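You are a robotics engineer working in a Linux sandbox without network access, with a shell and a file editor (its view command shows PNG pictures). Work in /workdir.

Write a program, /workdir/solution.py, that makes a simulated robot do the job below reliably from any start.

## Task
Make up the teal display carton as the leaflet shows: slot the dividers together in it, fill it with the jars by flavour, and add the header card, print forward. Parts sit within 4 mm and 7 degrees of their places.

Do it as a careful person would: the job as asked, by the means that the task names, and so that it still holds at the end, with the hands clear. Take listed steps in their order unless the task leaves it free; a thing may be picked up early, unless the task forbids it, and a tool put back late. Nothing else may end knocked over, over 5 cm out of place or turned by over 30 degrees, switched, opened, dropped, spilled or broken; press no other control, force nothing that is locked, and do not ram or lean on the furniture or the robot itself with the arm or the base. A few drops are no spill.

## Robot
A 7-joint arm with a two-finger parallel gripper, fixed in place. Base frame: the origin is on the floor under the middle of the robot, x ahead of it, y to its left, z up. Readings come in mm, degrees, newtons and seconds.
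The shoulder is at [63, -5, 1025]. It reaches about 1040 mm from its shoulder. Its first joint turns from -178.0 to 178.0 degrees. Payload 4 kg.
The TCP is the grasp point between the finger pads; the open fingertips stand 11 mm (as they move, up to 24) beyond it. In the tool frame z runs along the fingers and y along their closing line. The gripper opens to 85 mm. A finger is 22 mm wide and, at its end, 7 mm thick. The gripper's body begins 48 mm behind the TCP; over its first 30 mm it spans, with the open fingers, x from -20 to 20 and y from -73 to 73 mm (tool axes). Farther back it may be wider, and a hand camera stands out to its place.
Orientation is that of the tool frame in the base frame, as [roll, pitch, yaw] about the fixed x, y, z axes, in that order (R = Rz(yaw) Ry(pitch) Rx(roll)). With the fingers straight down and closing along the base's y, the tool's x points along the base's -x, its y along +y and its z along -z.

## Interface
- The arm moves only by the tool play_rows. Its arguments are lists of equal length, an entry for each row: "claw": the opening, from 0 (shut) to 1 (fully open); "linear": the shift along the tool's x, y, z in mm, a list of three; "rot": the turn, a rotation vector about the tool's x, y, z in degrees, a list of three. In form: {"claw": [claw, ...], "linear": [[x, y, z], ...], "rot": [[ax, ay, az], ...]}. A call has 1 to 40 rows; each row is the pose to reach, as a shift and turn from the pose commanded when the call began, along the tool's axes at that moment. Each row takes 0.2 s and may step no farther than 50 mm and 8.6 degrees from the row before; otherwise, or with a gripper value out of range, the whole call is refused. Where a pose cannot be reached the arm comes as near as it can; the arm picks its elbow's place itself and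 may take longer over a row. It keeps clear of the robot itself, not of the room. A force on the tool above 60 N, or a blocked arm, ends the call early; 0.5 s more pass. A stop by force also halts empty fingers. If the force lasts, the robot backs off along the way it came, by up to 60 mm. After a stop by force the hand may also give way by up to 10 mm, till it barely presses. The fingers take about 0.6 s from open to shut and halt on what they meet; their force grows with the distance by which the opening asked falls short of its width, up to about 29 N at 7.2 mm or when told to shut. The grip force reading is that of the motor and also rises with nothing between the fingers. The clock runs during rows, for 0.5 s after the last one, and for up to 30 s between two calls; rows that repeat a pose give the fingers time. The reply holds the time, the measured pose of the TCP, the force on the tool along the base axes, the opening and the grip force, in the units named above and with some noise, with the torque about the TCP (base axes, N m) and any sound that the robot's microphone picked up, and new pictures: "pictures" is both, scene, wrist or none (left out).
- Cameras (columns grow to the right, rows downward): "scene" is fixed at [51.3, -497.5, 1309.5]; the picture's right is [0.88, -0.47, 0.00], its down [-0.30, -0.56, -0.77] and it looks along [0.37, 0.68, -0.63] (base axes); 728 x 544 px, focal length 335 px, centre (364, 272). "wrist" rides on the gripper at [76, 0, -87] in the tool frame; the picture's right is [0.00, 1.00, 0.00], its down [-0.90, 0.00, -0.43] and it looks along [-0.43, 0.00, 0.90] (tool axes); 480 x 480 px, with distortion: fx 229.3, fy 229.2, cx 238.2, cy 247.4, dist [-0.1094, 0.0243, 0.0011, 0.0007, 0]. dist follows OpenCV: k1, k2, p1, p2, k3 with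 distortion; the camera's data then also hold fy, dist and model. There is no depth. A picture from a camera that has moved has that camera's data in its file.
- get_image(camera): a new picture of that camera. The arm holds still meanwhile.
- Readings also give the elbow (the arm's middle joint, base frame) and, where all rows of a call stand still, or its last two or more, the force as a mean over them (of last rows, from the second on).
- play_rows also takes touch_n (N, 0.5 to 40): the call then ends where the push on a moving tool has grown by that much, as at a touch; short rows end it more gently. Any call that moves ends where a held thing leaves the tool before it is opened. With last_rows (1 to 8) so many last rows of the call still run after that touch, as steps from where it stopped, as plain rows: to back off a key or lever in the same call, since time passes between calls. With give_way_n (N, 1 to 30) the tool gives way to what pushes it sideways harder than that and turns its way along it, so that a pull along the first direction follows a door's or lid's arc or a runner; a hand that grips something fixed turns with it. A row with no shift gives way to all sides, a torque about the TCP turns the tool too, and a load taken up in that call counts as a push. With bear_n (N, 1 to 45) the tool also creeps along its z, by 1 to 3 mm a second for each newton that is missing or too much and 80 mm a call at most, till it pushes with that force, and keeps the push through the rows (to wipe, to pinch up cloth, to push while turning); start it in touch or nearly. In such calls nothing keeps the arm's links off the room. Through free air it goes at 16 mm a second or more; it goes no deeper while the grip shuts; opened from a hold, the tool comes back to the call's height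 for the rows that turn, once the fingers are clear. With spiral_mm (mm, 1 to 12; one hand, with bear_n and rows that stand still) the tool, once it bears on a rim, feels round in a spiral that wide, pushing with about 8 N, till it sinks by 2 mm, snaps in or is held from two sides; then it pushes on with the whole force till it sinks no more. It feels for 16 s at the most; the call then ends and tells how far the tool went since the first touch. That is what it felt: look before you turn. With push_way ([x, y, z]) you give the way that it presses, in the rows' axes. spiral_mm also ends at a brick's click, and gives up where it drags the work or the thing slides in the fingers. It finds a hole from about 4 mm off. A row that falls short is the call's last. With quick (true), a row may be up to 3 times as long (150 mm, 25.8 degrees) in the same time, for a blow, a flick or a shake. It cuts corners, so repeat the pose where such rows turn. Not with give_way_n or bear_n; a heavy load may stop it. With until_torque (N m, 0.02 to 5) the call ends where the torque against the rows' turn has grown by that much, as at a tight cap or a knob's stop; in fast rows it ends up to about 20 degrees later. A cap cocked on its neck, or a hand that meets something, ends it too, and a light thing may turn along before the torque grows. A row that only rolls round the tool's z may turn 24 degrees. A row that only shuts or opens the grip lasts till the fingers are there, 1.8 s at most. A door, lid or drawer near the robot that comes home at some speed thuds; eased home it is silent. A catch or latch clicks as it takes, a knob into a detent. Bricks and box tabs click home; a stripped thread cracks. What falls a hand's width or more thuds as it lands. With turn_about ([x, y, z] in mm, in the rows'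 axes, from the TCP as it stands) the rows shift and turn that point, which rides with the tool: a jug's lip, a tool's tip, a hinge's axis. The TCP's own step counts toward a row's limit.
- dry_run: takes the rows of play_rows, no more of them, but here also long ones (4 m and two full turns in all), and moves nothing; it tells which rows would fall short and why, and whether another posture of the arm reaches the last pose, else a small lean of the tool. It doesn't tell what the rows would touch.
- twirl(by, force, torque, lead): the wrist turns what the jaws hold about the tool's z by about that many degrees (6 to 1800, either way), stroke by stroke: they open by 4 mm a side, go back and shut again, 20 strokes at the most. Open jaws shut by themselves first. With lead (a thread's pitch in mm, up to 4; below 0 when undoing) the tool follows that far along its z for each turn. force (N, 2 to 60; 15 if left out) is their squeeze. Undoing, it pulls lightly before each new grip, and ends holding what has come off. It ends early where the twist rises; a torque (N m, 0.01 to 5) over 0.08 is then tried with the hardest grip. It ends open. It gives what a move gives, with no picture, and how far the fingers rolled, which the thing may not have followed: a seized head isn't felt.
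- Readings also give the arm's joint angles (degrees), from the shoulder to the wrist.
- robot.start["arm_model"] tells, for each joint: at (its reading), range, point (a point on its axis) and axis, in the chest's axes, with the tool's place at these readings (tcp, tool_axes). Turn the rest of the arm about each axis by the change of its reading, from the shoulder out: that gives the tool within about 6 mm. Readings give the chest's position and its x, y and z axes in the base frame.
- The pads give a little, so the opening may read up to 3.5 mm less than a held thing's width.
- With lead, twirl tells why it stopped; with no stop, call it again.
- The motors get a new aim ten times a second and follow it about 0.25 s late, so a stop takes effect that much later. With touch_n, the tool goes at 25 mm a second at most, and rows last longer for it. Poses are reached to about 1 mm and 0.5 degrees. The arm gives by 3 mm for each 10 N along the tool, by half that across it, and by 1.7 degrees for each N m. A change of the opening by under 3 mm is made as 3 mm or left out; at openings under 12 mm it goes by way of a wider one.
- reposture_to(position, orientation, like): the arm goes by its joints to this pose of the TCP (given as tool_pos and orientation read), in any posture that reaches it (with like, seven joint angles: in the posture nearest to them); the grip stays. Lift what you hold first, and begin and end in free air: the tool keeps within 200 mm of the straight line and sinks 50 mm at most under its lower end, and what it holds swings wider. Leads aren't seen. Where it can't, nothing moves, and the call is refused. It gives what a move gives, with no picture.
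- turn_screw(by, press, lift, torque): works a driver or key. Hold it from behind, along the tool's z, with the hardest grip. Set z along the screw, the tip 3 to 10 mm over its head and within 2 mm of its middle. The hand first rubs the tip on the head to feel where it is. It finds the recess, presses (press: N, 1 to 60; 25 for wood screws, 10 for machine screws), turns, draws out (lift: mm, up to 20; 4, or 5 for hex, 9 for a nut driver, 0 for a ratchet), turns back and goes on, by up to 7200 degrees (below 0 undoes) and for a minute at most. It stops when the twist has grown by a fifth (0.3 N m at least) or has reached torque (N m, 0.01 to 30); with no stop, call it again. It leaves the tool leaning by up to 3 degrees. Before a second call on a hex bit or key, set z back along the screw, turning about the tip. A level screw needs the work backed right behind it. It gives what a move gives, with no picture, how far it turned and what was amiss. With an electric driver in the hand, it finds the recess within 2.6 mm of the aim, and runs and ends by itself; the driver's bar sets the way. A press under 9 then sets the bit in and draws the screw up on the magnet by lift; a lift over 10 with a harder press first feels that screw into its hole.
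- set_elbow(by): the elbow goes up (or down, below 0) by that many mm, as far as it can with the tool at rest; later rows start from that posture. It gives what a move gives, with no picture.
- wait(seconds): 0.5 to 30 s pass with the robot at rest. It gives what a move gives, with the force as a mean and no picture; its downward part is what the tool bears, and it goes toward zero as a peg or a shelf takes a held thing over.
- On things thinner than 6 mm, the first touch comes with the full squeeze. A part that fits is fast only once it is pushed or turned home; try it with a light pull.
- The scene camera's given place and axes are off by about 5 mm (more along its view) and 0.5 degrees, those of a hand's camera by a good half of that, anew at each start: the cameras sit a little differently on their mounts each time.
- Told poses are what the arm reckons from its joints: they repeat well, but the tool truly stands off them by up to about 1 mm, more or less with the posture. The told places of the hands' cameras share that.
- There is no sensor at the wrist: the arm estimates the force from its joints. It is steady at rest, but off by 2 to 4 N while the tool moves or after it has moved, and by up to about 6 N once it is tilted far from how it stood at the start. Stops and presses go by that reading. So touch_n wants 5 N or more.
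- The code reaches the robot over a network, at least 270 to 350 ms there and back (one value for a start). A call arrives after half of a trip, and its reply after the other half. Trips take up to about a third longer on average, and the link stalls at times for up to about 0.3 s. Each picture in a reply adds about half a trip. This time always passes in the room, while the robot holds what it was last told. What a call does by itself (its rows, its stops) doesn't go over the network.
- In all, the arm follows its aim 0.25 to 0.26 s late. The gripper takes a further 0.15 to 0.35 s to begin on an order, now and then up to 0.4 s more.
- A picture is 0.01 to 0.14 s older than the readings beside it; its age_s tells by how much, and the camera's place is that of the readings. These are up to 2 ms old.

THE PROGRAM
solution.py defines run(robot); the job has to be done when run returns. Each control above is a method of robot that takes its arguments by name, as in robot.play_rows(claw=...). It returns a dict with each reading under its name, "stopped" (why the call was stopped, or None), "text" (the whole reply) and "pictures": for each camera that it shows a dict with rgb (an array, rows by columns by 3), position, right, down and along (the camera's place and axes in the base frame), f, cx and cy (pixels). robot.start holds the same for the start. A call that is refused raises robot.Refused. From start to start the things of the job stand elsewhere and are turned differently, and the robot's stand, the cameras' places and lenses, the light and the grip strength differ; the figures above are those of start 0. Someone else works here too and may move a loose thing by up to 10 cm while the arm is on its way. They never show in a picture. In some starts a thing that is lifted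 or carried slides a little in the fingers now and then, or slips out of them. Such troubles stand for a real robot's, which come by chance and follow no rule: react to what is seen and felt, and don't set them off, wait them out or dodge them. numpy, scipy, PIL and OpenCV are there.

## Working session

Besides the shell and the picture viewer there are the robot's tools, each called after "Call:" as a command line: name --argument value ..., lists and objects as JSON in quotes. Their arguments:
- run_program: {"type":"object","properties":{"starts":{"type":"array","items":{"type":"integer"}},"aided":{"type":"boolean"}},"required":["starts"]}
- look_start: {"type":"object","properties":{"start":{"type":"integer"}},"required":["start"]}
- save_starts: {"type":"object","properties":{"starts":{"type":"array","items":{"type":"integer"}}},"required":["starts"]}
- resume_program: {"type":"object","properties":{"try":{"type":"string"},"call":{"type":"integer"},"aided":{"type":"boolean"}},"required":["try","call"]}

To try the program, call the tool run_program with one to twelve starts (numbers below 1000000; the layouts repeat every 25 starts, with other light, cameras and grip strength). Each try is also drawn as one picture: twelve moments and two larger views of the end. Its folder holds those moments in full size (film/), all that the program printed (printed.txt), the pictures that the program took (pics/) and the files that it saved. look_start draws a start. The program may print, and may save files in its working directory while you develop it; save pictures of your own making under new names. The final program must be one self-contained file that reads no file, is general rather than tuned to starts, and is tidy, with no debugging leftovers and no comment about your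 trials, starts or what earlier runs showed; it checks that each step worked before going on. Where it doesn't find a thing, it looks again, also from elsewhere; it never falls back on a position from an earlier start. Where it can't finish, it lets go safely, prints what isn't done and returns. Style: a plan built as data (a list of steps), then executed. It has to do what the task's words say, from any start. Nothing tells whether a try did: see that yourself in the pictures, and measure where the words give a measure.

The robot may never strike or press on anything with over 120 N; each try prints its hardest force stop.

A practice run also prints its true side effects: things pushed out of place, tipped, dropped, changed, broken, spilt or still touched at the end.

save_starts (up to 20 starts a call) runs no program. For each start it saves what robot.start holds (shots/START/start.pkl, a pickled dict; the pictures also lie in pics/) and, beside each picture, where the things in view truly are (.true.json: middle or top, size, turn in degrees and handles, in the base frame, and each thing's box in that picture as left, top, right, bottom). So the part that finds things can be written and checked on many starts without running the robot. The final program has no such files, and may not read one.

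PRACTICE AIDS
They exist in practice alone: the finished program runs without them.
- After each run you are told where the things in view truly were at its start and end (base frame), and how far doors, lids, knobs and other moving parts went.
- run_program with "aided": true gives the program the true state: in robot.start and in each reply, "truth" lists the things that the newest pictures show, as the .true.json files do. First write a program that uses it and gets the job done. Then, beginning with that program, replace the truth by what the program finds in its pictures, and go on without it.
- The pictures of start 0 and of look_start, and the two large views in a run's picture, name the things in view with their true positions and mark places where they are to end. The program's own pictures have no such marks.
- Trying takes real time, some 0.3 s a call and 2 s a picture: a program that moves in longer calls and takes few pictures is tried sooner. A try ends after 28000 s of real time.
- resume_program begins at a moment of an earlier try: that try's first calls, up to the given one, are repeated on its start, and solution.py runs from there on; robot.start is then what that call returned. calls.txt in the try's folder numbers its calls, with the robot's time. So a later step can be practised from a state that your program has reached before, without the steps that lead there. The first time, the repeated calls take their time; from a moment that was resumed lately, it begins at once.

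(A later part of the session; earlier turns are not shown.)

```bash
cd /workdir && cat src/c_vision.py | head -c 29000
```

```text
# ------------------------------------------------------------------- vision

class View:
    """A picture with its camera.  The opening is given for the hand's camera only."""

    def __init__(self, picture, opening=None, correction=np.eye(4)):
        self.rgb = np.asarray(picture["rgb"], np.float32)
        self.focal = np.array([picture["f"], picture.get("fy", picture["f"])])
        self.centre = np.array([picture["cx"], picture["cy"]])
        self.distortion = np.array(picture.get("dist", np.zeros(5)), float)
        self.told = pose(picture["position"])
        axes = np.column_stack([picture["right"], picture["down"], picture["along"]])
        self.told[:3, :3] = Rotation.from_matrix(axes).as_matrix()
        self.frame = self.told @ correction
        self.opening = opening

    @property
    def eye(self):
        return origin(self.frame)

    def project(self, points):
        local = (points - self.eye) @ self.frame[:3, :3]
        x, y = (np.clip(local[..., k] / np.maximum(local[..., 2], 1e-3), -4, 4) for k in (0, 1))
        k1, k2, p1, p2, k3 = self.distortion
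        r = x * x + y * y
        gain = 1 + r * (k1 + r * (k2 + r * k3))
        bent = [x * gain + 2 * p1 * x * y + p2 * (r + 2 * x * x), y * gain + 2 * p2 * x * y + p1 * (r + 2 * y * y)]
        return np.stack(bent, -1) * self.focal + self.centre

    def shows(self, pixels):
        """Which pixels are in the picture and clear of the gripper."""
        rows, columns = self.rgb.shape[:2]
        inside = ((pixels > 5) & (pixels < (columns - 6, rows - 6))).all(-1)
        if self.opening is None:
            return inside
        x, y = np.moveaxis((pixels - self.centre) / self.focal, -1, 0)
        off_finger = np.maximum(np.abs(np.abs(x) - (self.opening / 2 + 4) / 122) - 0.11, 0)
        return inside & (y < np.minimum(0.06 + 1.5 * off_finger, 0.2 + 0.3 * off_finger))

    def colours(self, pixels):
        flat = pixels.reshape(len(pixels), -1, 2).astype(np.float32)
        found = cv2.remap(self.rgb, flat, None, cv2.INTER_LINEAR, borderMode=cv2.BORDER_REPLICATE)
        return found.reshape(pixels.shape[:-1] + (3,))

    def measure(self, points, quality):
        """A quality of the colour seen at each point; NaN where it is out of sight."""
        pixels = self.project(points)
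        return np.where(self.shows(pixels), quality(self.colours(pixels)), np.nan)

    def thin_lines(self):
        """The view with only what is thin and lighter than its surroundings left in it."""
        lines = copy(self)
        lines.rgb = cv2.morphologyEx(self.rgb, cv2.MORPH_TOPHAT, np.ones((5, 5), np.uint8))
        return lines

    def hidden(self, points, solids, margin=0.0):
        rays = points[:, None] + unit(self.eye - points)[:, None] * np.arange(3, 200, 2.5)[:, None]
        covered = np.zeros(len(points), bool)
        for solid in solids:
            covered |= solid.distance(rays).min(1) < margin
        return covered


def ramp(value, low, high):
    return np.clip((value - low) / (high - low), 0, 1)


def hsv(rgb):
    flat = cv2.cvtColor(np.asarray(rgb, np.float32).reshape(-1, 1, 3) / 255, cv2.COLOR_RGB2HSV)
    return np.moveaxis(flat.reshape(np.shape(rgb)), -1, 0)


def teal(rgb):
    hue, saturation, value = hsv(rgb)
    return ramp(np.abs(hue - 180), 30, 20) * ramp(saturation, 0.2, 0.4) * ramp(value, 0.03, 0.08)


def yellow(rgb):
    hue, saturation, value = hsv(rgb)
    return ramp(np.abs(hue - 64), 20, 13) * ramp(saturation, 0.35, 0.55) * ramp(value, 0.1, 0.2)


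def white(rgb):
    _, saturation, value = hsv(rgb)
    return ramp(saturation, 0.3, 0.15) * ramp(value, 0.2, 0.4)


def mean_seen(values, missing=0.0):
    """The mean over the first axis that leaves out NaN."""
    count = np.isfinite(values).sum(0)
    return np.where(count > 0, np.nansum(values, 0) / np.maximum(count, 1), missing)


class Chart:
    """A square grid over the table, on which patterns are searched for."""

    def __init__(self, middle, span, step):
        ticks = np.arange(-span, span + step, step)
        self.step = step
        self.points = np.stack(np.meshgrid(middle[0] + ticks, middle[1] + ticks, [0.0], indexing="ij"), -1)[:, :, 0]

    def layer(self, views, quality, height, shift=0.0):
        return np.array([view.measure(self.points + Z * height + shift, quality) for view in views], np.float32)

    def shifted(self, layer, offset):
        shift = np.float32([[1, 0, -offset[1] / self.step], [0, 1, -offset[0] / self.step]])
        return cv2.warpAffine(layer, shift, layer.shape[::-1])

    def search(self, probes, yaws, count=1):
        """The best distinct matches, as (score, place, yaw), for probes given as (layer, points, weight)."""
        probes = [(np.float32(layer * weight / len(points)), points) for layer, points, weight in probes]
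        scores = np.array([sum(self.shifted(layer, x * right + y * back) for layer, points in probes for x, y in points)
                           for right, back in heading(np.add.outer(yaws, (0, 90)))])
        peaks = np.argwhere(scores == maximum_filter(scores, 5))
        return [(scores[k, i, j], self.points[i, j], yaws[k]) for k, i, j in peaks[np.argsort(-scores[tuple(peaks.T)])[:count]]]


# How red, green and blue change when an edge is crossed in its outward direction.
DARKER, LIGHTER, LESS_RED, LESS_TEAL = (-0.33, -0.33, -0.33), (0.33, 0.33, 0.33), (-1, 0, 0), (0, -0.4, -0.6)
OFF_TEAL, OFF_WHITE, OFF_YELLOW = (0.8, -0.2, -0.2), (0.8, 0.0, -0.8), (0.0, -0.3, 0.8)


def edge(start, end, outward, change, count):
    """Samples of a straight edge, as rows of point, half stretch, outward direction and change of colour."""
    start, run = np.array(start, float), np.subtract(end, start)
    points = start + (np.arange(count)[:, None] + 0.5) / count * run
    stretch = unit(run) * min(3.0, 0.4 * np.linalg.norm(run) / count)
    return np.hstack([points, np.tile(np.concatenate([stretch, outward, change]), (count, 1))])


def peak(slope, offsets, reach):
    """Where each row of slopes peaks within reach, and how high."""
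    rows = np.arange(len(slope))
    top = np.where(np.abs(offsets) <= reach, slope, -np.inf).argmax(1)
    before, at, after = (slope[rows, top + k] for k in (-1, 0, 1))
    shift = np.clip(0.5 * (before - after) / np.minimum(before - 2 * at + after, -1e-6), -1, 1)
    return offsets[top] + shift * (offsets[1] - offsets[0]), np.where((at >= before) & (at >= after), at, 0)


class Trace:
    """The places where a view shows the sampled edges of a thing, within reach pixels of where they should be."""

    def __init__(self, view, frame, edges, reach):
        points = apply(frame, edges[:, :3])
        pixels = view.project(points)
        along = view.project(points + edges[:, 3:6] @ frame[:3, :3].T) - pixels
        outward = view.project(points + edges[:, 6:9] @ frame[:3, :3].T) - pixels
        normals = unit(along[:, ::-1] * (1, -1))
        normals *= np.sign((normals * outward).sum(1, keepdims=True))
        offsets = np.arange(-reach - 2, reach + 2.1, 0.25)
        grid = (pixels[:, None, None] + offsets[:, None, None] * normals[:, None, None]
                + np.linspace(-1, 1, 5)[:, None] * along[:, None, None])
        profiles = (view.colours(grid).mean(2) * edges[:, None, 9:]).sum(-1)
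        found, strength = peak(4 * gaussian_filter1d(profiles, 2.0, order=1), offsets, reach)
        shown = view.shows(pixels)
        good = shown & (strength > 4)
        self.view, self.expected = view, shown.sum()
        self.points, self.normals = edges[good, :3], normals[good]
        self.pixels = (pixels + found[:, None] * normals)[good]

    def misses(self, frame):
        return ((self.view.project(apply(frame, self.points)) - self.pixels) * self.normals).sum(1)


def fit_edges(sights, place, spread, reaches):
    """Fits parameters, which start at zero, so that edges lie where the views show them.

    A sight is a view with edge samples; place(parameters) gives a frame for each.
    Returns the parameters and, for each sight, how many samples agree and how many should.
    """
    values = np.zeros(len(spread))
    for reach in reaches:
        traces = [Trace(view, frame, edges, reach) for (view, edges), frame in zip(sights, place(values))]

        def misses(trial):
            found = np.concatenate([trace.misses(frame) for trace, frame in zip(traces, place(trial))])
            soft = reach / 5
            return np.concatenate([np.sign(found) * soft * np.sqrt(np.log1p((found / soft) ** 2)), trial / spread])

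        values = least_squares(misses, values, x_scale=spread, max_nfev=25).x
    agreed = [(np.abs(trace.misses(frame)) < 0.9).sum() for trace, frame in zip(traces, place(values))]
    return values, np.array(agreed), np.array([trace.expected for trace in traces])


@dataclass(order=True)
class Fit:
    """A frame found in pictures, and the share of the thing's edges that agree with it."""
    share: float
    frame: np.ndarray = field(default=None, compare=False)


def in_sight(view, frame, edges, solids, margin=0.0):
    """The edge samples that no solid hides; the first is kept so that there always is one."""
    keep = ~view.hidden(apply(frame, edges[:, :3]), solids, margin)
    keep[0] = True
    return edges[keep]


def spot_carton(view):
    """Roughly where a view shows a teal patch of the carton's size within the arm's reach."""
    chart = Chart((0, 0), 1150, 10)
    patch = mean_seen(chart.layer([view], teal, TABLE + CARTON[2] / 2))
    distance = np.linalg.norm(chart.points, axis=-1)
    inside = list(itertools.product((-60, -30, 0, 30, 60), repeat=2))
    around = 190 * heading(np.arange(0, 360, 20))[:, :2]
    score, place, _ = chart.search([(patch * (distance > 200) * (distance < 1000), inside, 1), (patch, around, -1)], [0])[0]
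    return place if score > 0.3 else None


def search_carton(view, near, table):
    """The carton's frame, up to quarter turns, from its outline."""
    chart = Chart(near, 270, 3)
    rim, foot = (chart.layer([view], teal, height)[0] for height in (table + CARTON[2], table))

    def square(half):
        return [p for s in (-half, half) for t in np.linspace(-85, 85, 7) for p in ((s, t), (t, s))]

    probes = [(np.nan_to_num(rim - 0.4), square(89), 1), (np.nan_to_num(0.4 - np.fmin(rim, foot)), square(97), 1)]
    score, place, yaw = chart.search(probes, np.arange(0, 90, 2))[0]
    return pose(place + Z * table, yaw) if score > 0.3 else None


def carton_edges(eye):
    """The edges of the carton's rim, for an eye given in the carton's frame."""
    (wide, deep), top = np.array(CARTON[:2]) / 2, CARTON[2]
    found = []
    for s in (-1, 1):
        found.append(edge((s * wide, 4 - deep, top), (s * wide, deep - 4, top), s * X,
                          OFF_TEAL if s * eye[0] < wide else DARKER, 24))
        found.append(edge((4 - wide, s * deep, top), (wide - 4, s * deep, top), s * Y,
                          OFF_TEAL if s * eye[1] < deep else DARKER, 24))
        slot = HEADER_Y + s * SLOT / 2
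        found.append(edge((-76, slot, top), (76, slot, top), -s * Y, DARKER, 12))
        for k in (-1, 0, 1):
            x, y = k * CELL, GRID_Y + k * CELL
            found.append(edge((s * INSIDE, y - 22, top), (s * INSIDE, y + 22, top), -s * X, DARKER, 3))
            found.append(edge((x - 22, GRID_Y + s * INSIDE, top), (x + 22, GRID_Y + s * INSIDE, top), -s * Y, DARKER, 3))
        for row, side in itertools.product((-1, 1), repeat=2):
            y = GRID_Y + (row * CELL + side * SLOT) / 2
            found.append(edge((s * (INSIDE + 1.5), y, top), (s * (INSIDE + 5), y, top), -side * Y, LESS_TEAL, 2))
    return np.vstack(found)


def carton_sight(view, carton, solids=()):
    return view, in_sight(view, carton, carton_edges(apply(inverse(carton), view.eye)), solids, 3.0)


def fit_carton(view, carton, solids, reaches=(8, 4, 2), rise=0.01):
    """The share of the carton's edges that agree with a view, and its frame refined in that view."""
    def place(v):
        return [carton @ pose(v[:3], v[3])]

    spread = np.array([reaches[0], reaches[0], rise, reaches[0] / 2])
    values, agreed, expected = fit_edges([carton_sight(view, carton, solids)], place, spread, reaches)
    dbg('fit_carton', values, agreed, expected)  #dbg
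    return Fit(agreed[0] / max(expected[0], 16), place(values)[0])


def face_carton(views, carton):
    """The quarter turn of a frame that puts the header's slot at the back, and by how much it stands out."""
    scores = []
    for quarter in range(4):
        frame, dips = carton @ pose(yaw=90 * quarter), []
        lines = apply(frame, [[(x, y, CARTON[2]) for y in np.arange(80, 92.1, 0.5)] for x in np.arange(-72, 73, 6)])
        for view in views:
            light = view.measure(lines, lambda rgb: rgb[..., 1] + 5)
            light = light[np.isfinite(light).all(1)]
            walls = np.minimum(light[:, :9].max(1), light[:, 16:22].max(1))
            dips.extend(1 - light[:, 9:16].min(1) / walls)
        scores.append(np.median(dips) if len(dips) > 5 else 0.0)
    return carton @ pose(yaw=90 * int(np.argmax(scores))), np.diff(np.sort(scores))[-1]


def calibrate(views, carton):
    """How the hand's camera truly sits on its mount, and the carton's frame, from views of the empty carton."""
    def place(v):
        for view in views:
            view.frame = view.told @ twist(v[4:7], v[7:])
        return [carton @ pose(v[:3], v[3])] * len(views)

    sights = [carton_sight(view, carton) for view in views]
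    values, agreed, expected = fit_edges(sights, place, np.array([10, 10, 5, 5, 4, 4, 6, 0.5, 0.5, 0.5]), (9, 5, 3, 2))
    return twist(values[4:7], values[7:]), place(values)[0], agreed / np.maximum(expected, 40)


def search_block(views, near, table, stock, yaws):
    """The likeliest frames of the block, from the header's print, the white dividers and the cut edges on top."""
    chart = Chart(near, 520, 5)

    def common(seen, quality, height):
        """Where views agree on a colour; a card that one of them shows edge on is but a thin line."""
        layers = np.nan_to_num([chart.layer(seen, quality, table + height, shift) for shift in 2.2 * heading(np.arange(0, 360, 72))])
        best, second = np.sort(layers.max(0), 0)[:-3:-1]
        return best * (0.3 + 0.7 * second)

    def along(kinds, places, back=0.0):
        return [origin(card.seat)[:2] + (x, back) for card in stock if card.kind in kinds for x in places]

    face, ends, dividers = (-70, -45, -15, 15, 45, 70), (-95, 95), ["brown", "white"]
    print_, band, strips = common(views, yellow, 108), common(views, teal, 126), common(views, white, 52)
    tops = common([view.thin_lines() for view in views], lambda rgb: ramp(rgb.mean(-1), 8, 30), 56)
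    probes = [(print_, along(["header"], face, -4), 1.5), (print_, along(["header"], ends), -0.5),
              (band, along(["header"], face, -5), 1.0), (band, along(["header"], ends), -0.5),
              (strips, along(["white"], face), 1.0), (strips, along(["white"], ends), -0.5),
              (strips, along(["brown"], face), -0.5), (tops, along(dividers, face), 2.0),
              (tops, along(dividers, face[::2], -14) + along(dividers, face[1::2], 14), -1.5)]
    matches = chart.search([probe for probe in probes if probe[1]], yaws, 8)
    return [pose(place + Z * table, yaw) for score, place, yaw in matches if score > max(0.7, matches[0][0] - 0.7)]


def card_edges(kind, eye):
    """The top and the ends of an upright card, for an eye given in the card's frame."""
    length, thick, top = CARDS[kind]
    front = np.sign(eye[1]) or 1.0
    found = []
    for s in (-1, 1):
        found.append(edge((6 - length / 2, s * thick / 2, top), (length / 2 - 6, s * thick / 2, top), s * Y, DARKER, 14))
        x, y = s * length / 2, thick / 2 * (front if s * eye[0] < length / 2 else -front)
        if abs(eye[1]) < 0.12 * (eye[2] - top):
            continue
        if kind == "header":
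            found.append(edge((x, y, 20), (x, y, 105), s * X, OFF_YELLOW, 8))
            found.append(edge((x, y, 115), (x, y, top - 5), s * X, OFF_TEAL, 4))
        else:
            found.append(edge((x, y, 15), (x, y, top - 5), s * X, OFF_WHITE if kind == "white" else LIGHTER, 5))
    return np.vstack(found)


def fit_card(view, card, solids=()):
    """How well a view shows the top edge of an upright card, and how that edge is shifted sideways and turned."""
    length, thick, top = card.size
    change = DARKER if card.size == CARDS["header"] else LESS_RED
    edges = np.vstack([edge((10 - length / 2, s * thick / 2, top), (length / 2 - 10, s * thick / 2, top),
                            s * Y, change, 50) for s in (-1, 1)])
    (shift, turn), agreed, expected = fit_edges([(view, in_sight(view, card.frame, edges, solids))],
                                                lambda v: [card.frame @ pose(Y * v[0], v[1])], np.array([2.0, 0.5]), (4, 2))
    dbg('fit_card', shift, turn, agreed, expected)  #dbg
    return Fit(agreed[0] / max(expected[0], 16), pose(Y * shift, turn))


def print_share(view, header):
    """How much of the header's print a view shows: a teal band over yellow, however pale or dim the light makes them."""
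    def share(lean, heights, low, high):
        def tinged(rgb):
            hue, saturation, _ = hsv(rgb)
            return (low < hue) & (hue < high) & (saturation > 0.1)

        points = [(x, -1.5, z) for x in range(-75, 76, 5) for z in heights]
        return mean_seen(view.measure(apply(header @ pose(lean=lean), points), tinged))

    if apply(inverse(header), view.eye)[1] > -30:
        return 0.0
    return max(min(share(lean, range(115, 146, 5), 100, 215), share(lean, (92, 98, 104), 44, 85)) for lean in (-3, -1, 1, 3))


def search_lean(view, block, seat):
    """The header's frame in the block, leant so that the white top edge and the teal band under it are met."""
    def score(trial):
        def seen(quality, y, z):
            points = apply(block @ trial, [(x, y, z) for x in range(-70, 71, 5)])
            return mean_seen(view.measure(points, quality))
        return seen(white, 0, top) + seen(teal, -1.5, top - 5) - seen(teal, 4, top)

    top = CARDS["header"][2]
    if not view.shows(view.project(apply(block @ upright(seat), [(0, -16, top), (0, 16, top)]))).all():
        return seat
    return max((leaning(upright(seat), lean) for lean in np.arange(-6, 6.1, 0.25)), key=score)


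def fit_block(views, block, cards, solids):
    """The block's frame, the frames of its cards and the share of each card's edges that agree.

    Each card may slide along its slot and lean in it.
    """
    starts = [search_lean(views[0], block, card.seat) if card.kind == "header" else upright(card.seat) for card in cards]

    def seats(v):
        return [leaning(seat @ pose(X * slide), lean) for seat, (slide, lean) in zip(starts, v[3:].reshape(-1, 2))]

    def base(v):
        return block @ pose((v[0], v[1], 0), v[2])

    bodies = [Solid(block @ seat, card.size) for card, seat in zip(cards, starts)]
    sights = [(view, in_sight(view, body.frame, card_edges(card.kind, apply(inverse(body.frame), view.eye)),
                              [other for other in bodies if other is not body] + list(solids), 1.0))
              for view in views for card, body in zip(cards, bodies)]
    spread = np.array([4, 4, 3] + [v for card in cards for v in ((2.0, 3.0) if card.kind == "header" else (0.7, 0.6))])
    values, agreed, expected = fit_edges(sights, lambda v: [base(v) @ seat for seat in seats(v)] * len(views),
                                         spread, (5, 3, 2))
    agreed, expected = (count.reshape(len(views), -1).sum(0) for count in (agreed, expected))
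    return base(values), seats(values), agreed / np.maximum(expected, 8)


def flavour_of(hue):
    flavour = min(LID_HUES, key=lambda name: abs(LID_HUES[name] - hue))
    return flavour if abs(LID_HUES[flavour] - hue) < 30 else None


def colour_cast(hues):
    """By how much the light shifts the hues of the lids."""
    misses = np.subtract.outer(hues, list(LID_HUES.values()))
    return min(range(-10, 11), key=lambda cast: np.minimum(np.abs(misses - cast).min(1), 8).sum() + abs(cast) / 20)


def search_lids(views, near, span, height):
    """Round, evenly coloured lids at a height, as (score, place, hue, saturation), the clearest first."""
    chart = Chart(near, span, 2)
    spokes = heading(np.arange(0, 360, 11.25))
    disc = cv2.getStructuringElement(cv2.MORPH_ELLIPSE, (19, 19)).astype(np.float32)
    disc /= disc.sum()
    scores, colours = [], []
    for view in views:
        pixels = view.project(chart.points + Z * height)
        flat = cv2.GaussianBlur(view.colours(pixels), (0, 0), 0.7)
        dx, dy = np.gradient(flat, axis=(0, 1))
        steep = np.sqrt((dx * dx + dy * dy).sum(-1))
        ring = 0
        for spoke in spokes[:len(spokes) // 2]:
            across = ((dx * spoke[0] + dy * spoke[1]) ** 2).sum(-1) / (steep ** 2 + 25)
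            ring = ring + sum(chart.shifted(np.float32(across), s * spoke * LID_RADIUS) for s in (-1, 1))
        rough = cv2.filter2D(np.float32(steep ** 2 / (steep ** 2 + 50)), -1, disc)
        whole = cv2.blur(np.float32(view.shows(pixels)), (25, 25)) > 0.85
        scores.append(np.where(whole, ring / len(spokes) - rough, np.nan))
        colours.append(np.where(whole[..., None], cv2.filter2D(flat, -1, disc), np.nan))
    slack = [np.where(np.isfinite(one), maximum_filter(np.nan_to_num(one), 3), np.nan) for one in scores]
    score, colour = mean_seen(np.array(slack)) + 0.05 * mean_seen(np.array(scores)), mean_seen(np.array(colours))
    peaks = np.argwhere((score == maximum_filter(score, 31)) & (score > 0.3))
    lids = [(score[i, j], chart.points[i, j] + Z * height, *hsv(colour[i, j])[:2]) for i, j in peaks if colour[i, j].max() > 50]
    return sorted(lids, key=lambda lid: -lid[0])


def fit_lid(view, middle):
    """The middle of a lid's top refined in one view, and the share of its rim that agrees."""
    def rim(v):
        return view.project(middle + (v[0], v[1], 0) + heading(np.arange(0, 360, 6.0)) * (LID_RADIUS + v[2]))

    values = np.zeros(3)
    for reach in (5, 3, 2):
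        pixels = rim(values)
        normals = unit(rim(values + Z) - pixels)
        offsets = np.arange(-reach - 3, reach + 2.1, 0.25)
        grid = (pixels[:, None, None] + offsets[:, None, None] * normals[:, None, None]
                + np.linspace(-1.5, 1.5, 4)[:, None] * (normals[:, ::-1] * (1, -1))[:, None, None])
        profiles = view.colours(grid).mean(2)
        unlike = np.linalg.norm(profiles - profiles[:, :6].mean(1, keepdims=True), axis=-1)
        found, strength = peak(4 * gaussian_filter1d(70 * np.tanh(unlike / 70), 2.0, order=1), offsets, reach)
        shown = view.shows(pixels)
        good, seen = shown & (strength > 5), pixels + found[:, None] * normals

        def misses(trial):
            return np.concatenate([((rim(trial) - seen) * normals).sum(1)[good], trial / (10, 10, 0.3)])

        values = least_squares(misses, values, loss="soft_l1", f_scale=0.5).x
    return middle + (values[0], values[1], 0), (np.abs(misses(values)[:-3]) < 1.3).sum() / max(shown.sum(), 25)


def shades(rgb, hue):
    """How pale each pixel is, and how strongly it has a hue."""
    seen, saturation, value = hsv(rgb)
    unlike_white = (rgb[..., :2].max(-1) - rgb[..., ::2].min(-1)) / (255 * value + 1)
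    tint = saturation * ramp(np.abs(seen - hue), 7 + hue / 6, hue / 7)
    return np.dstack([ramp(unlike_white, 0.5, 0) * ramp(value, 0.12, 0.35), tint * ramp(value, 0.1, 0.25)])


def jar_edges():
    """Samples of the edges of a jar whose x axis is turned to the eye.

    The rows hold a point (from the jar's middle), the way that it faces, the way across the edge,
    and how the two shades fall that way.
    """
    pale, tint, half = np.array([1.0, 0.0]), np.array([0.0, 1.5]), JAR[2] / 2
    front, rows = heading(np.linspace(-65, 65, 7)), []
    for z, across in ((12.5, -Z), (27, Z), (68, -Z)):
        rows += [(LID_RADIUS * out + Z * (z - half), out, across, fall) for out in front for fall in (tint, -pale)]
    for z, fall in ((6, pale), (20, tint), (34, pale), (47, pale), (60, pale), (73, tint), (79, tint)):
        rows += [(LID_RADIUS * out + Z * (z - half), X, out, fall) for out in (Y, -Y)]
    for end, fall, radius in ((-Z, pale, LID_RADIUS - 1), (Z, tint, LID_RADIUS)):
        rows += [(half * end - radius * out, 2 * end, 0.7 * (end - out), fall) for out in front]
        rows += [(half * end + radius * out, 0.7 * out - end, end, fall) for out in front]
    return map(np.array, zip(*rows))


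class JarSearch:
    """Finds a jar in any attitude by its white and coloured bands."""

    def __init__(self, views, hue):
        self.views = views
        self.shades = [shades(cv2.GaussianBlur(view.rgb, (0, 0), 0.7), hue) for view in views]
        self.points, self.normals, self.across, self.falls = jar_edges()

    def places(self, near, span, table, solids):
        """The free places around which the views show most of both white and the colour."""
        places = np.vstack([Chart(near, span, 8).points.reshape(-1, 3) + Z * (table + z) for z in range(25, 120, 10)])
        mixed = []
        for view, shade in zip(self.views, self.shades):
            pixels = view.project(places)
            column, row = np.int32(pixels.clip(0, np.subtract(shade.shape[1::-1], 1))).T
            borders = cv2.blur(ramp(-(shade - cv2.blur(shade, (9, 9))).prod(-1), 0, 0.02), (35, 35))
            mixed.append(np.where(view.shows(pixels), np.minimum(borders[row, column], 0.2), np.nan))
        score = np.nansum(mixed, 0) / (np.isfinite(mixed).sum(0) + 1)
        return places[np.argsort(-score * (room_at(places, solids) > 15))[:2000]]

    def likeness(self, middles, axes, reach):
        """How clearly the views show the edges of jars, from samples so far to either side of them."""
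        total = count = 0
        for view, shade in zip(self.views, self.shades):
            sight = unit(view.eye - middles)
            side = unit(np.cross(axes, sight))
            bases = np.stack([np.cross(side, axes), side, axes], 1)
            pixels = [view.project(middles[:, None] + (self.points + s * reach * self.across) @ bases) for s in (-1, 1)]
            inner, outer = (cv2.remap(shade, np.float32(one), None, cv2.INTER_LINEAR) for one in pixels)
            facing = np.maximum(np.einsum("nij,nj->ni", bases, sight) @ self.normals.T, 0) * view.shows(pixels[0])
            total += (facing * np.tanh(3 * ((inner - outer) * self.falls).sum(-1))).sum(1)
            count += facing.sum(1)
        return total / (count + 15)

    def best(self, near, span, table, solids):
        """The best match clear of the solids, found by mutation and selection."""
        def score(reach):
            return self.likeness(middles, axes, reach) * (room_at(middles, solids) > 15) * (middles[:, 2] > table + 20)

        random = np.random.default_rng(len(self.views))
        middles, axes = random.choice(self.places(near, span, table, solids), 20000), unit(random.normal(size=(20000, 3)))
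        for spread, reach, kept in np.geomspace((7, 7, 400), (0.4, 2.5, 10), 15):
            chosen = np.resize(np.argsort(-score(reach))[:int(kept)], 2000)
            middles = middles[chosen] + random.normal(0, spread, (2000, 3))
            axes = unit(axes[chosen] + random.normal(0, spread / 30, (2000, 3)))
            middles[-200:] += 12 * axes[-200:]      # end for end, the bands look much the same
            axes[-200:] *= -1
        share, middle, axis = max(zip(score(2.5), middles, axes), key=lambda found: found[0])
        return Fit(share, pose(middle, bearing(-axis), np.degrees(np.arccos(axis[2]))) @ pose(-Z * JAR[2] / 2))
```

```bash
cd /workdir && cat src/d_arm.py src/e_planning.py
```

```text
# ---------------------------------------------------------------------- arm

# The hand's frame is the tool's turned over: x to the camera's side, z to the wrist.
TURN_OVER = np.diag([1.0, -1.0, -1.0, 1.0])
FULL_OPEN = 85.0


class Setback(Exception):
    """A step did not work; it may be tried again after a fresh look at the bench."""


class Jam(Setback):
    """A part did not go in; it may be tried again at once."""


def fingertip(opening):
    """How far the fingertips stand beyond the TCP."""
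    return np.sqrt(57.15 ** 2 - (opening / 2 - 5) ** 2) - 32.7


def strokes(corners, spacing):
    """Points along the lines from corner to corner."""
    corners = np.asarray(corners, float)
    return np.vstack([np.linspace(a, b, 2 + int(np.linalg.norm(b - a) / spacing)) for a, b in zip(corners, corners[1:])])


def box_points(low, high, spacing):
    corners = list(itertools.product(*zip(low, high)))
    return np.vstack([strokes(pair, spacing) for pair in itertools.combinations(corners, 2)
                      if np.count_nonzero(np.subtract(*pair)) == 1])


def hand_points(opening):
    """The outline of the fingers, their linkage, the camera and the wrist in the hand's frame."""
    half, tip = opening / 2, fingertip(opening)
    swing = np.radians(33.6) - np.arcsin((half - 5) / 57.15)
    knuckle = (13.5, 38.6 + 31.8 * np.cos(swing), 83.6 - 31.8 * np.sin(swing))
    finger = strokes([(0, half, -tip), (11, half, -tip), (11, half + 7.5, -tip), (0, half + 7.5, -tip),
                      (11, half + 7.5, -tip), (11, half + 8, 32 - tip), (13.5, half + 13, 37 - tip),
                      (13.5, half + 24.5, 45 - tip), knuckle, (13.5, knuckle[1], 100)], 3)
    parts = [finger * (sx, sy, 1) for sx in (-1, 1) for sy in (-1, 1)]
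    parts += [box_points(low, high, 6) for low, high in (((58, -22, 78), (104, 22, 122)), ((30, -48, 130), (85, 48, 165)),
                                                         ((-65, -18, 72), (-35, 18, 130)))]
    parts += [heading(np.arange(0, 360, 10)) * radius + Z * z
              for z, radius in ((68, 36), (85, 39), (105, 39), (135, 47), (170, 47), (220, 47), (265, 55), (310, 65))]
    return np.vstack(parts)


class Arm:
    """Moves the hand to poses in the base frame and keeps the latest readings."""

    def __init__(self, robot):
        self.robot = robot
        model = robot.start["arm_model"]
        joints = np.array(model["point"] + [model["tcp"]], float)
        self.shoulder = np.array(robot.start["chest position"]) + (*joints[0, :2], joints[1, 2])
        self.upper, self.fore, self.neck = (np.linalg.norm(joints[k + 2] - joints[k]) for k in (1, 3, 5))
        self.correction = np.eye(4)
        self.take(robot.start)
        self.aim, self.claw = self.hand, min(self.opening, FULL_OPEN)
        self.mount = inverse(self.hand) @ self.look().told

    def take(self, reply):
        self.reply, self.opening, self.push = reply, reply["opening"], reply["wrist_force"][2]
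        self.hand = pose(reply["tool_pos"])
        self.hand[:3, :3] = Rotation.from_euler("xyz", reply["orientation"], degrees=True).as_matrix()
        self.hand = self.hand @ TURN_OVER
        if "wrist" in reply.get("pictures", {}):
            self.view = View(reply["pictures"]["wrist"], self.opening, self.correction)

    def azimuth(self, place):
        return bearing(place - self.shoulder)

    def wrist(self, hand):
        """The wrist's middle, from the shoulder."""
        return apply(hand, Z * self.neck) - self.shoulder

    def spare_reach(self, hand):
        return self.upper + self.fore - 11 - np.linalg.norm(self.wrist(hand))

    def strain(self, hand):
        """How awkward a pose is with the elbow up; infinite where it is out of reach."""
        spare, wrist = self.spare_reach(hand), self.wrist(hand)
        span = np.linalg.norm(wrist)
        if spare < 0 or span < 255:
            return np.inf
        out = wrist / span
        along = (span ** 2 + self.upper ** 2 - self.fore ** 2) / (2 * span)
        elbow = out * along + unit(Z - out * out[2]) * np.sqrt(self.upper ** 2 - along ** 2)
        forearm = unit(wrist - elbow) @ hand[:3, :3]
        bend, roll = np.degrees(np.arccos(-forearm[2])), abs(bearing(forearm))
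        if bend > 114 or roll > 162:
            return np.inf
        return max(0, 30 - spare) / 10 + max(0, 30 - bend) / 4 + max(0, bend - 100) / 7 + (roll / 110) ** 4

    def within_reach(self, hand):
        """The pose, drawn toward the robot as far as is needed to reach it."""
        while self.spare_reach(hand) < 0 and np.linalg.norm(self.wrist(hand)[:2]) > 300:
            hand = pose(-2 * unit(self.wrist(hand) * (1, 1, 0))) @ hand
        return hand

    def viewpoint(self, target, yaw, slant, distance):
        """The pose that shows a target clear of the fingers, along a line of sight that slants toward yaw."""
        sight = unit(self.mount[:3, :3] @ (0, -0.25, 1))
        hand = pose(yaw=yaw, tilt=slant - np.degrees(np.arcsin(sight[0])))
        return pose(target - apply(hand, origin(self.mount) + sight * distance)) @ hand

    def line(self, start, end, step=40.0, turn=7.5):
        """Poses from start to end, turning the way that keeps the last joint off its stop."""
        ends = []
        for hand in (start, end):
            yaw, tilt, lean = angles(hand)
            outward = self.azimuth(origin(hand))
            ends.append(np.array([*origin(hand), outward + wrap(yaw - outward), tilt, lean]))
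        change = ends[1] - ends[0]
        count = int(np.ceil(max(np.linalg.norm(change[:3]) / step, np.linalg.norm(change[3:]) / turn) - 1e-6))
        return [pose(v[:3], *v[3:]) for v in np.linspace(*ends, count + 1)[1:]]

    def play(self, poses, look=False, **options):
        """Goes through the poses, one a row.  Tells whether it got to the last."""
        poses = list(poses) or [self.aim]
        poses += poses[-1:] * (2 if look else 0)
        for first in range(0, len(poses), 40):
            rows = poses[first:first + 40]
            steps = [TURN_OVER @ inverse(self.aim) @ hand @ TURN_OVER for hand in rows]
            if look and first + 40 >= len(poses):
                options["pictures"] = "wrist"
            self.take(self.robot.play_rows(claw=[self.claw / FULL_OPEN] * len(rows),
                                           linear=[origin(step).tolist() for step in steps],
                                           rot=[turn_of(step).tolist() for step in steps], **options))
            miss = inverse(rows[-1]) @ self.hand
            dbg('      miss', origin(miss), turn_of(miss))  #dbg
            if self.reply["stopped"] or np.linalg.norm(origin(miss)) > 4 or np.linalg.norm(turn_of(miss)) > 2:
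                self.aim = self.hand
                return False
            self.aim = rows[-1] @ twist(0.2 * origin(miss), 0.2 * turn_of(miss))
        return True

    def move(self, goal, step=40.0, turn=7.5, **options):
        return self.play(self.line(self.aim, goal, step, turn), **options)

    def feel(self, goal, force=8.0, **options):
        """A slow move that ends at a touch."""
        return self.move(goal, step=4.0, turn=2.0, touch_n=force, **options)

    def lower(self, goal, step=4.0, force=8.0):
        """Goes over a goal and slowly down to it, ending at a touch."""
        over = raised(goal, origin(self.aim)[2] - origin(goal)[2])
        return self.play(self.line(self.aim, over, 4.0, 2.0) + [over] + self.line(over, goal, step), touch_n=force)

    def grip(self, opening, look=False):
        self.claw = opening
        self.play([self.aim] * 2, look)

    def look(self):
        self.view = View(self.robot.get_image(camera="wrist")["pictures"]["wrist"], self.opening, self.correction)
        return self.view

    def contorted(self):
        joints = self.reply["joint angles"]
        return abs(joints[2]) > 60 or joints[5] < 0

    def raise_elbow(self):
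        """Brings the elbow back up where it has swung far to one side."""
        out, elbow = unit(self.wrist(self.hand)), np.array(self.reply["elbow"]) - self.shoulder
        swung, up = elbow - out * (elbow @ out), unit(Z - out * out[2])
        if unit(swung) @ up < 0.8 and abs(self.reply["joint angles"][6]) < 110:
            self.take(self.robot.set_elbow(by=float(np.linalg.norm(swung) * up[2] - swung[2])))

    def face(self, azimuth):
        """Takes the ready posture: elbow up, hand high and the last joint in mid range."""
        ready = pose(self.shoulder + heading(azimuth) * 400 + Z * 65, azimuth)
        turned = Rotation.from_matrix((ready @ TURN_OVER)[:3, :3]).as_euler("xyz", degrees=True)
        try:
            self.take(self.robot.reposture_to(position=origin(ready).tolist(), orientation=turned.tolist(),
                                              like=[azimuth, 15, 0, 80, 0, 85, 0]))
            self.aim = ready if gap(ready, self.hand)[0] < 2 else self.hand
        except self.robot.Refused:
            self.move(ready)


# ----------------------------------------------------------------- planning

CARD_OPENING, JAR_OPENING, STRAY_OPENING, JAR_RELEASE = 15.0, 70.0, 62.0, 58.0
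ENTRY = CARTON[2] - CARTON_FLOOR    # a part is so far above its seat when it meets the rim
HOVER = 22.0                        # the room left under what is carried
SAG = 10.0                          # and more in case it has slid in the fingers


def outline(part):
    """Points on the edges of a part, in the frame of what holds it."""
    wide, deep, tall = part.size
    if part.kind in CARDS:
        return apply(part.seat, box_points((-wide / 2, -deep / 2, 0), (wide / 2, deep / 2, tall), 4))
    return apply(part.seat, np.vstack([heading(np.arange(0, 360, 12)) * wide / 2 + Z * z for z in (0, 25, 50, tall)]))


def plan_route(arm, goal, points, bench, step):
    """Poses that take the hand up, across and down to a goal, clear of a jar wherever one may have been put."""
    solids, floor = bench.solids(), bench.table + JAR[2]

    def room(hands):
        return clearance(np.vstack([apply(hand, points) for hand in hands]), solids)

    def through(corners, *pace):
        return [arm.within_reach(hand) for a, b in zip(corners, corners[1:]) for hand in arm.line(a, b, *pace)]

    ends = (arm.aim, goal)
    turn, tight = gap(*ends)[1], min(room([goal]), HOVER) - 1.5
    lowest = min(origin(end)[2] for end in ends)
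    if np.linalg.norm((origin(goal) - origin(arm.aim))[:2]) > 30 or turn > 20:
        lowest = max(lowest, floor + HOVER - min((points @ end[2, :3]).min() for end in ends))
    for height in lowest + np.arange(0, 300, 15):
        over = [arm.within_reach(raised(end, max(0, height - origin(end)[2]))) for end in ends]
        if room(over) < HOVER - 1 or room([goal] + through([goal, over[1]], 10, 4)) < tight:
            continue
        direct = over[:1] + arm.line(*over, 10, 4)
        middle = direct[len(direct) // 2]
        inward = -heading(arm.azimuth(origin(middle))) * np.clip(220 - arm.spare_reach(middle), 0, 100) / 100
        for detour in (60, 130) if turn > 45 else (0, 60, 130):
            corners = [over[0], arm.within_reach(pose(inward * detour) @ middle), over[1]]
            if room(over + through(corners, 12, 4)) >= HOVER - 1:
                legs = [through(leg, step) for leg in ([ends[0], over[0]], corners, [over[1], goal])]
                return [hand for leg in legs for hand in leg + leg[-1:]]
    raise Setback("no clear way for the hand")


def crowding(room, least):
    """A cost that grows as the room falls toward the least that will do, and is infinite below."""
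    return np.inf if room < least else max(0, least + 6 - room) ** 2 / 6


@dataclass(order=True)
class Grip:
    """A way to move a part: the hand's frame in the part's, and the frame in which the part ends."""
    cost: float
    hand: np.ndarray = field(default=None, compare=False)
    seat: np.ndarray = field(default=None, compare=False)


def hand_cost(arm, hand, lift, points, solids, least):
    """How awkward and how crowded it is to work at a pose and to rise from it."""
    outward = max(0, hand[:3, 2] @ heading(arm.azimuth(origin(hand))))
    cost = max(arm.strain(hand), arm.strain(raised(hand, lift))) + 15 * outward
    return cost + crowding(clearance(apply(hand, points), solids), least) if np.isfinite(cost) else cost


def card_grips(arm, bench, card):
    """The grips by which a card can be drawn out of the block."""
    length, _, tall = card.size
    frame, solids, points = bench.block @ upright(card.seat), bench.solids(card), hand_points(CARD_OPENING)
    depth = 22 if card.kind == "header" else 15
    grips = []
    for along, yaw, tilt in itertools.product(np.linspace(-0.3, 0.3, 7) * length, (0, 180), range(-28, 50, 7)):
        grip = pose((along, 0, tall - depth), yaw, tilt) @ pose(Z * 12)
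        cost = abs(along) / 15 + (tilt / 25) ** 2 + hand_cost(arm, frame @ grip, 45, points, solids, 2)
        grips.append(Grip(cost, grip))
    return sorted(grip for grip in grips if np.isfinite(grip.cost))


def card_placing(arm, holder, seats, grips, solids):
    """The best of the grips for setting a card into one of the seats of a holder."""
    points, best = hand_points(CARD_OPENING), Grip(np.inf)
    for grip, seat in itertools.product(grips, seats):
        if grip.cost < best.cost:
            cost = grip.cost + hand_cost(arm, holder @ seat @ grip.hand, 95, points, solids, 2)
            best = min(best, Grip(cost, grip.hand, seat))
    return best


def seats_of(goal):
    """A divider may go in either way round; the header may not."""
    return [goal.seat] if goal.kind == "header" else [goal.seat, goal.seat @ pose(yaw=180)]


def best_heading(arm, foot, grip, yaws, opening, solids, least):
    """The cost and the yaw of the best way to hold a jar that stands at foot."""
    points = hand_points(opening)
    solids = [solid for solid in solids if solid.distance(origin(foot) + Z * 20) < 170]
    return min((hand_cost(arm, foot @ pose(yaw=yaw) @ grip, JAR[2] + HOVER, points, solids, least), yaw) for yaw in yaws)


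def jar_hold(tilt):
    return pose(Z * (JAR[2] - 13), tilt=tilt) @ pose(Z * 8)


def jar_placing(arm, bench, goal, hold):
    """The cost and the turn of the best way to set a held jar into its cell."""
    yaws = np.arange(0, 360, 7.5) - yaw_of(hold)
    return best_heading(arm, bench.carton @ goal.seat, hold, yaws, JAR_RELEASE, bench.solids(goal), -1.5)


def jar_grip(arm, bench, jar, goal, opening):
    grips = []
    for tilt in (12, 18, 24, 30, 36):
        hold = jar_hold(tilt)
        cost, yaw = best_heading(arm, jar.seat, hold, np.arange(0, 360, 10), opening, bench.solids(jar), (opening - 60) / 3)
        grips.append(Grip(cost + jar_placing(arm, bench, goal, hold)[0] + tilt / 12, pose(yaw=yaw) @ hold))
    return min(grips)


def rescue_grip(arm, bench, jar, least):
    """The best way to take up a stray jar and stand it on a free spot, or else to lay it there for another grip."""
    table = Solid(raised(bench.carton, -50), (3000, 3000, 50))
    solids, points = bench.solids(jar), hand_points(STRAY_OPENING)
    spots, grips = bench.free_spots(jar)[:3], []
    for height, yaw, tilt in itertools.product((26, 42, 58, 72), range(0, 360, 12), range(-150, 151, 15)):
        grip = pose(Z * height, yaw, tilt) @ pose(Z * 8)
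        hand = jar.seat @ grip
        level, shallow = hand[2, 2] > 0.6 and abs(hand[2, 1]) < 0.22, jar.solid().distance(apply(hand, Z * 22)) > -5
        if level and shallow and clearance(apply(hand, points), [table, jar.solid()]) > 4:
            cost = hand_cost(arm, hand, JAR[2], points, solids, least) + 3 * abs(hand[2, 1]) + abs(height - 45) / 15
            grips.append(Grip(cost + 4 * (1 - hand[2, 2]), grip, pose(yaw=-yaw)))
    best = Grip(np.inf)
    for grip in sorted(grips):
        side = -np.sign(angles(grip.seat @ grip.hand)[1])
        lying = pose(Z * JAR[0] / 2, tilt=90 * side) @ pose(-Z * JAR[2] / 2)
        for (effort, attitude), spot, yaw in itertools.product(((0, pose()), (14, lying)), spots, range(0, 360, 20)):
            seat = spot @ pose(yaw=yaw) @ attitude @ grip.seat
            hand = seat @ grip.hand
            cost = grip.cost + effort + 4 * (1 - hand[2, 2])
            if cost < best.cost and hand[2, 2] > 0.2 and clearance(apply(hand, points), [table]) > 12:
                cost += hand_cost(arm, hand, JAR[2] + HOVER, points, solids, 4)
                best = min(best, Grip(cost + crowding(clearance(outline(Part(jar.kind, seat)), solids), 4), grip.hand, seat))
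    return best


def carton_draw(arm, bench):
    """The least pull of the carton toward the robot after which the header can be put in."""
    grips, inward = card_grips(arm, bench, bench.card("header")), -heading(arm.azimuth(origin(bench.carton)))
    costs = [(card_placing(arm, pose(inward * pull) @ bench.carton, [HEADER.seat], grips, []).cost
              + (6 + pull / 30 if pull else 0), pull) for pull in range(0, 161, 20)]
    return inward * min(costs)[1]


def block_path(block, pull, turn):
    """The frames of the block as it is drawn toward its front and turned on the way."""
    return list(itertools.accumulate([block] + [pose((0, -pull / 12, 0), turn / 12)] * 12, np.matmul))


def block_draw(arm, bench):
    """The least pull and turn of the block after which the header can be taken out of it."""
    others = replace(bench, block=None).solids()
    points = np.vstack([outline(card) for card in bench.stock] + [box_points((-50, -100, 0), (50, 100, 22), 5)])
    least, best = min(8, clearance(apply(bench.block, points), others) - 1), (np.inf, 0, 0)
    draws = [(pull, turn) for pull in (0, 14, 26, 38) for turn in (0, -7, 7, -14, 14, -21, 21) if abs(turn) <= pull]
    for pull, turn in draws:
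        effort = 5 + pull / 20 + abs(turn) / 10 if pull else 0
        path = block_path(bench.block, pull, turn)
        if effort < best[0] and clearance(np.vstack([apply(frame, points) for frame in path[::3]]), others) >= least:
            grips = card_grips(arm, replace(bench, block=path[-1]), bench.card("header"))
            best = min(best, (effort + card_placing(arm, path[-1], SPARE_SLOTS, grips, []).cost, pull, turn))
    return best[1:]
```

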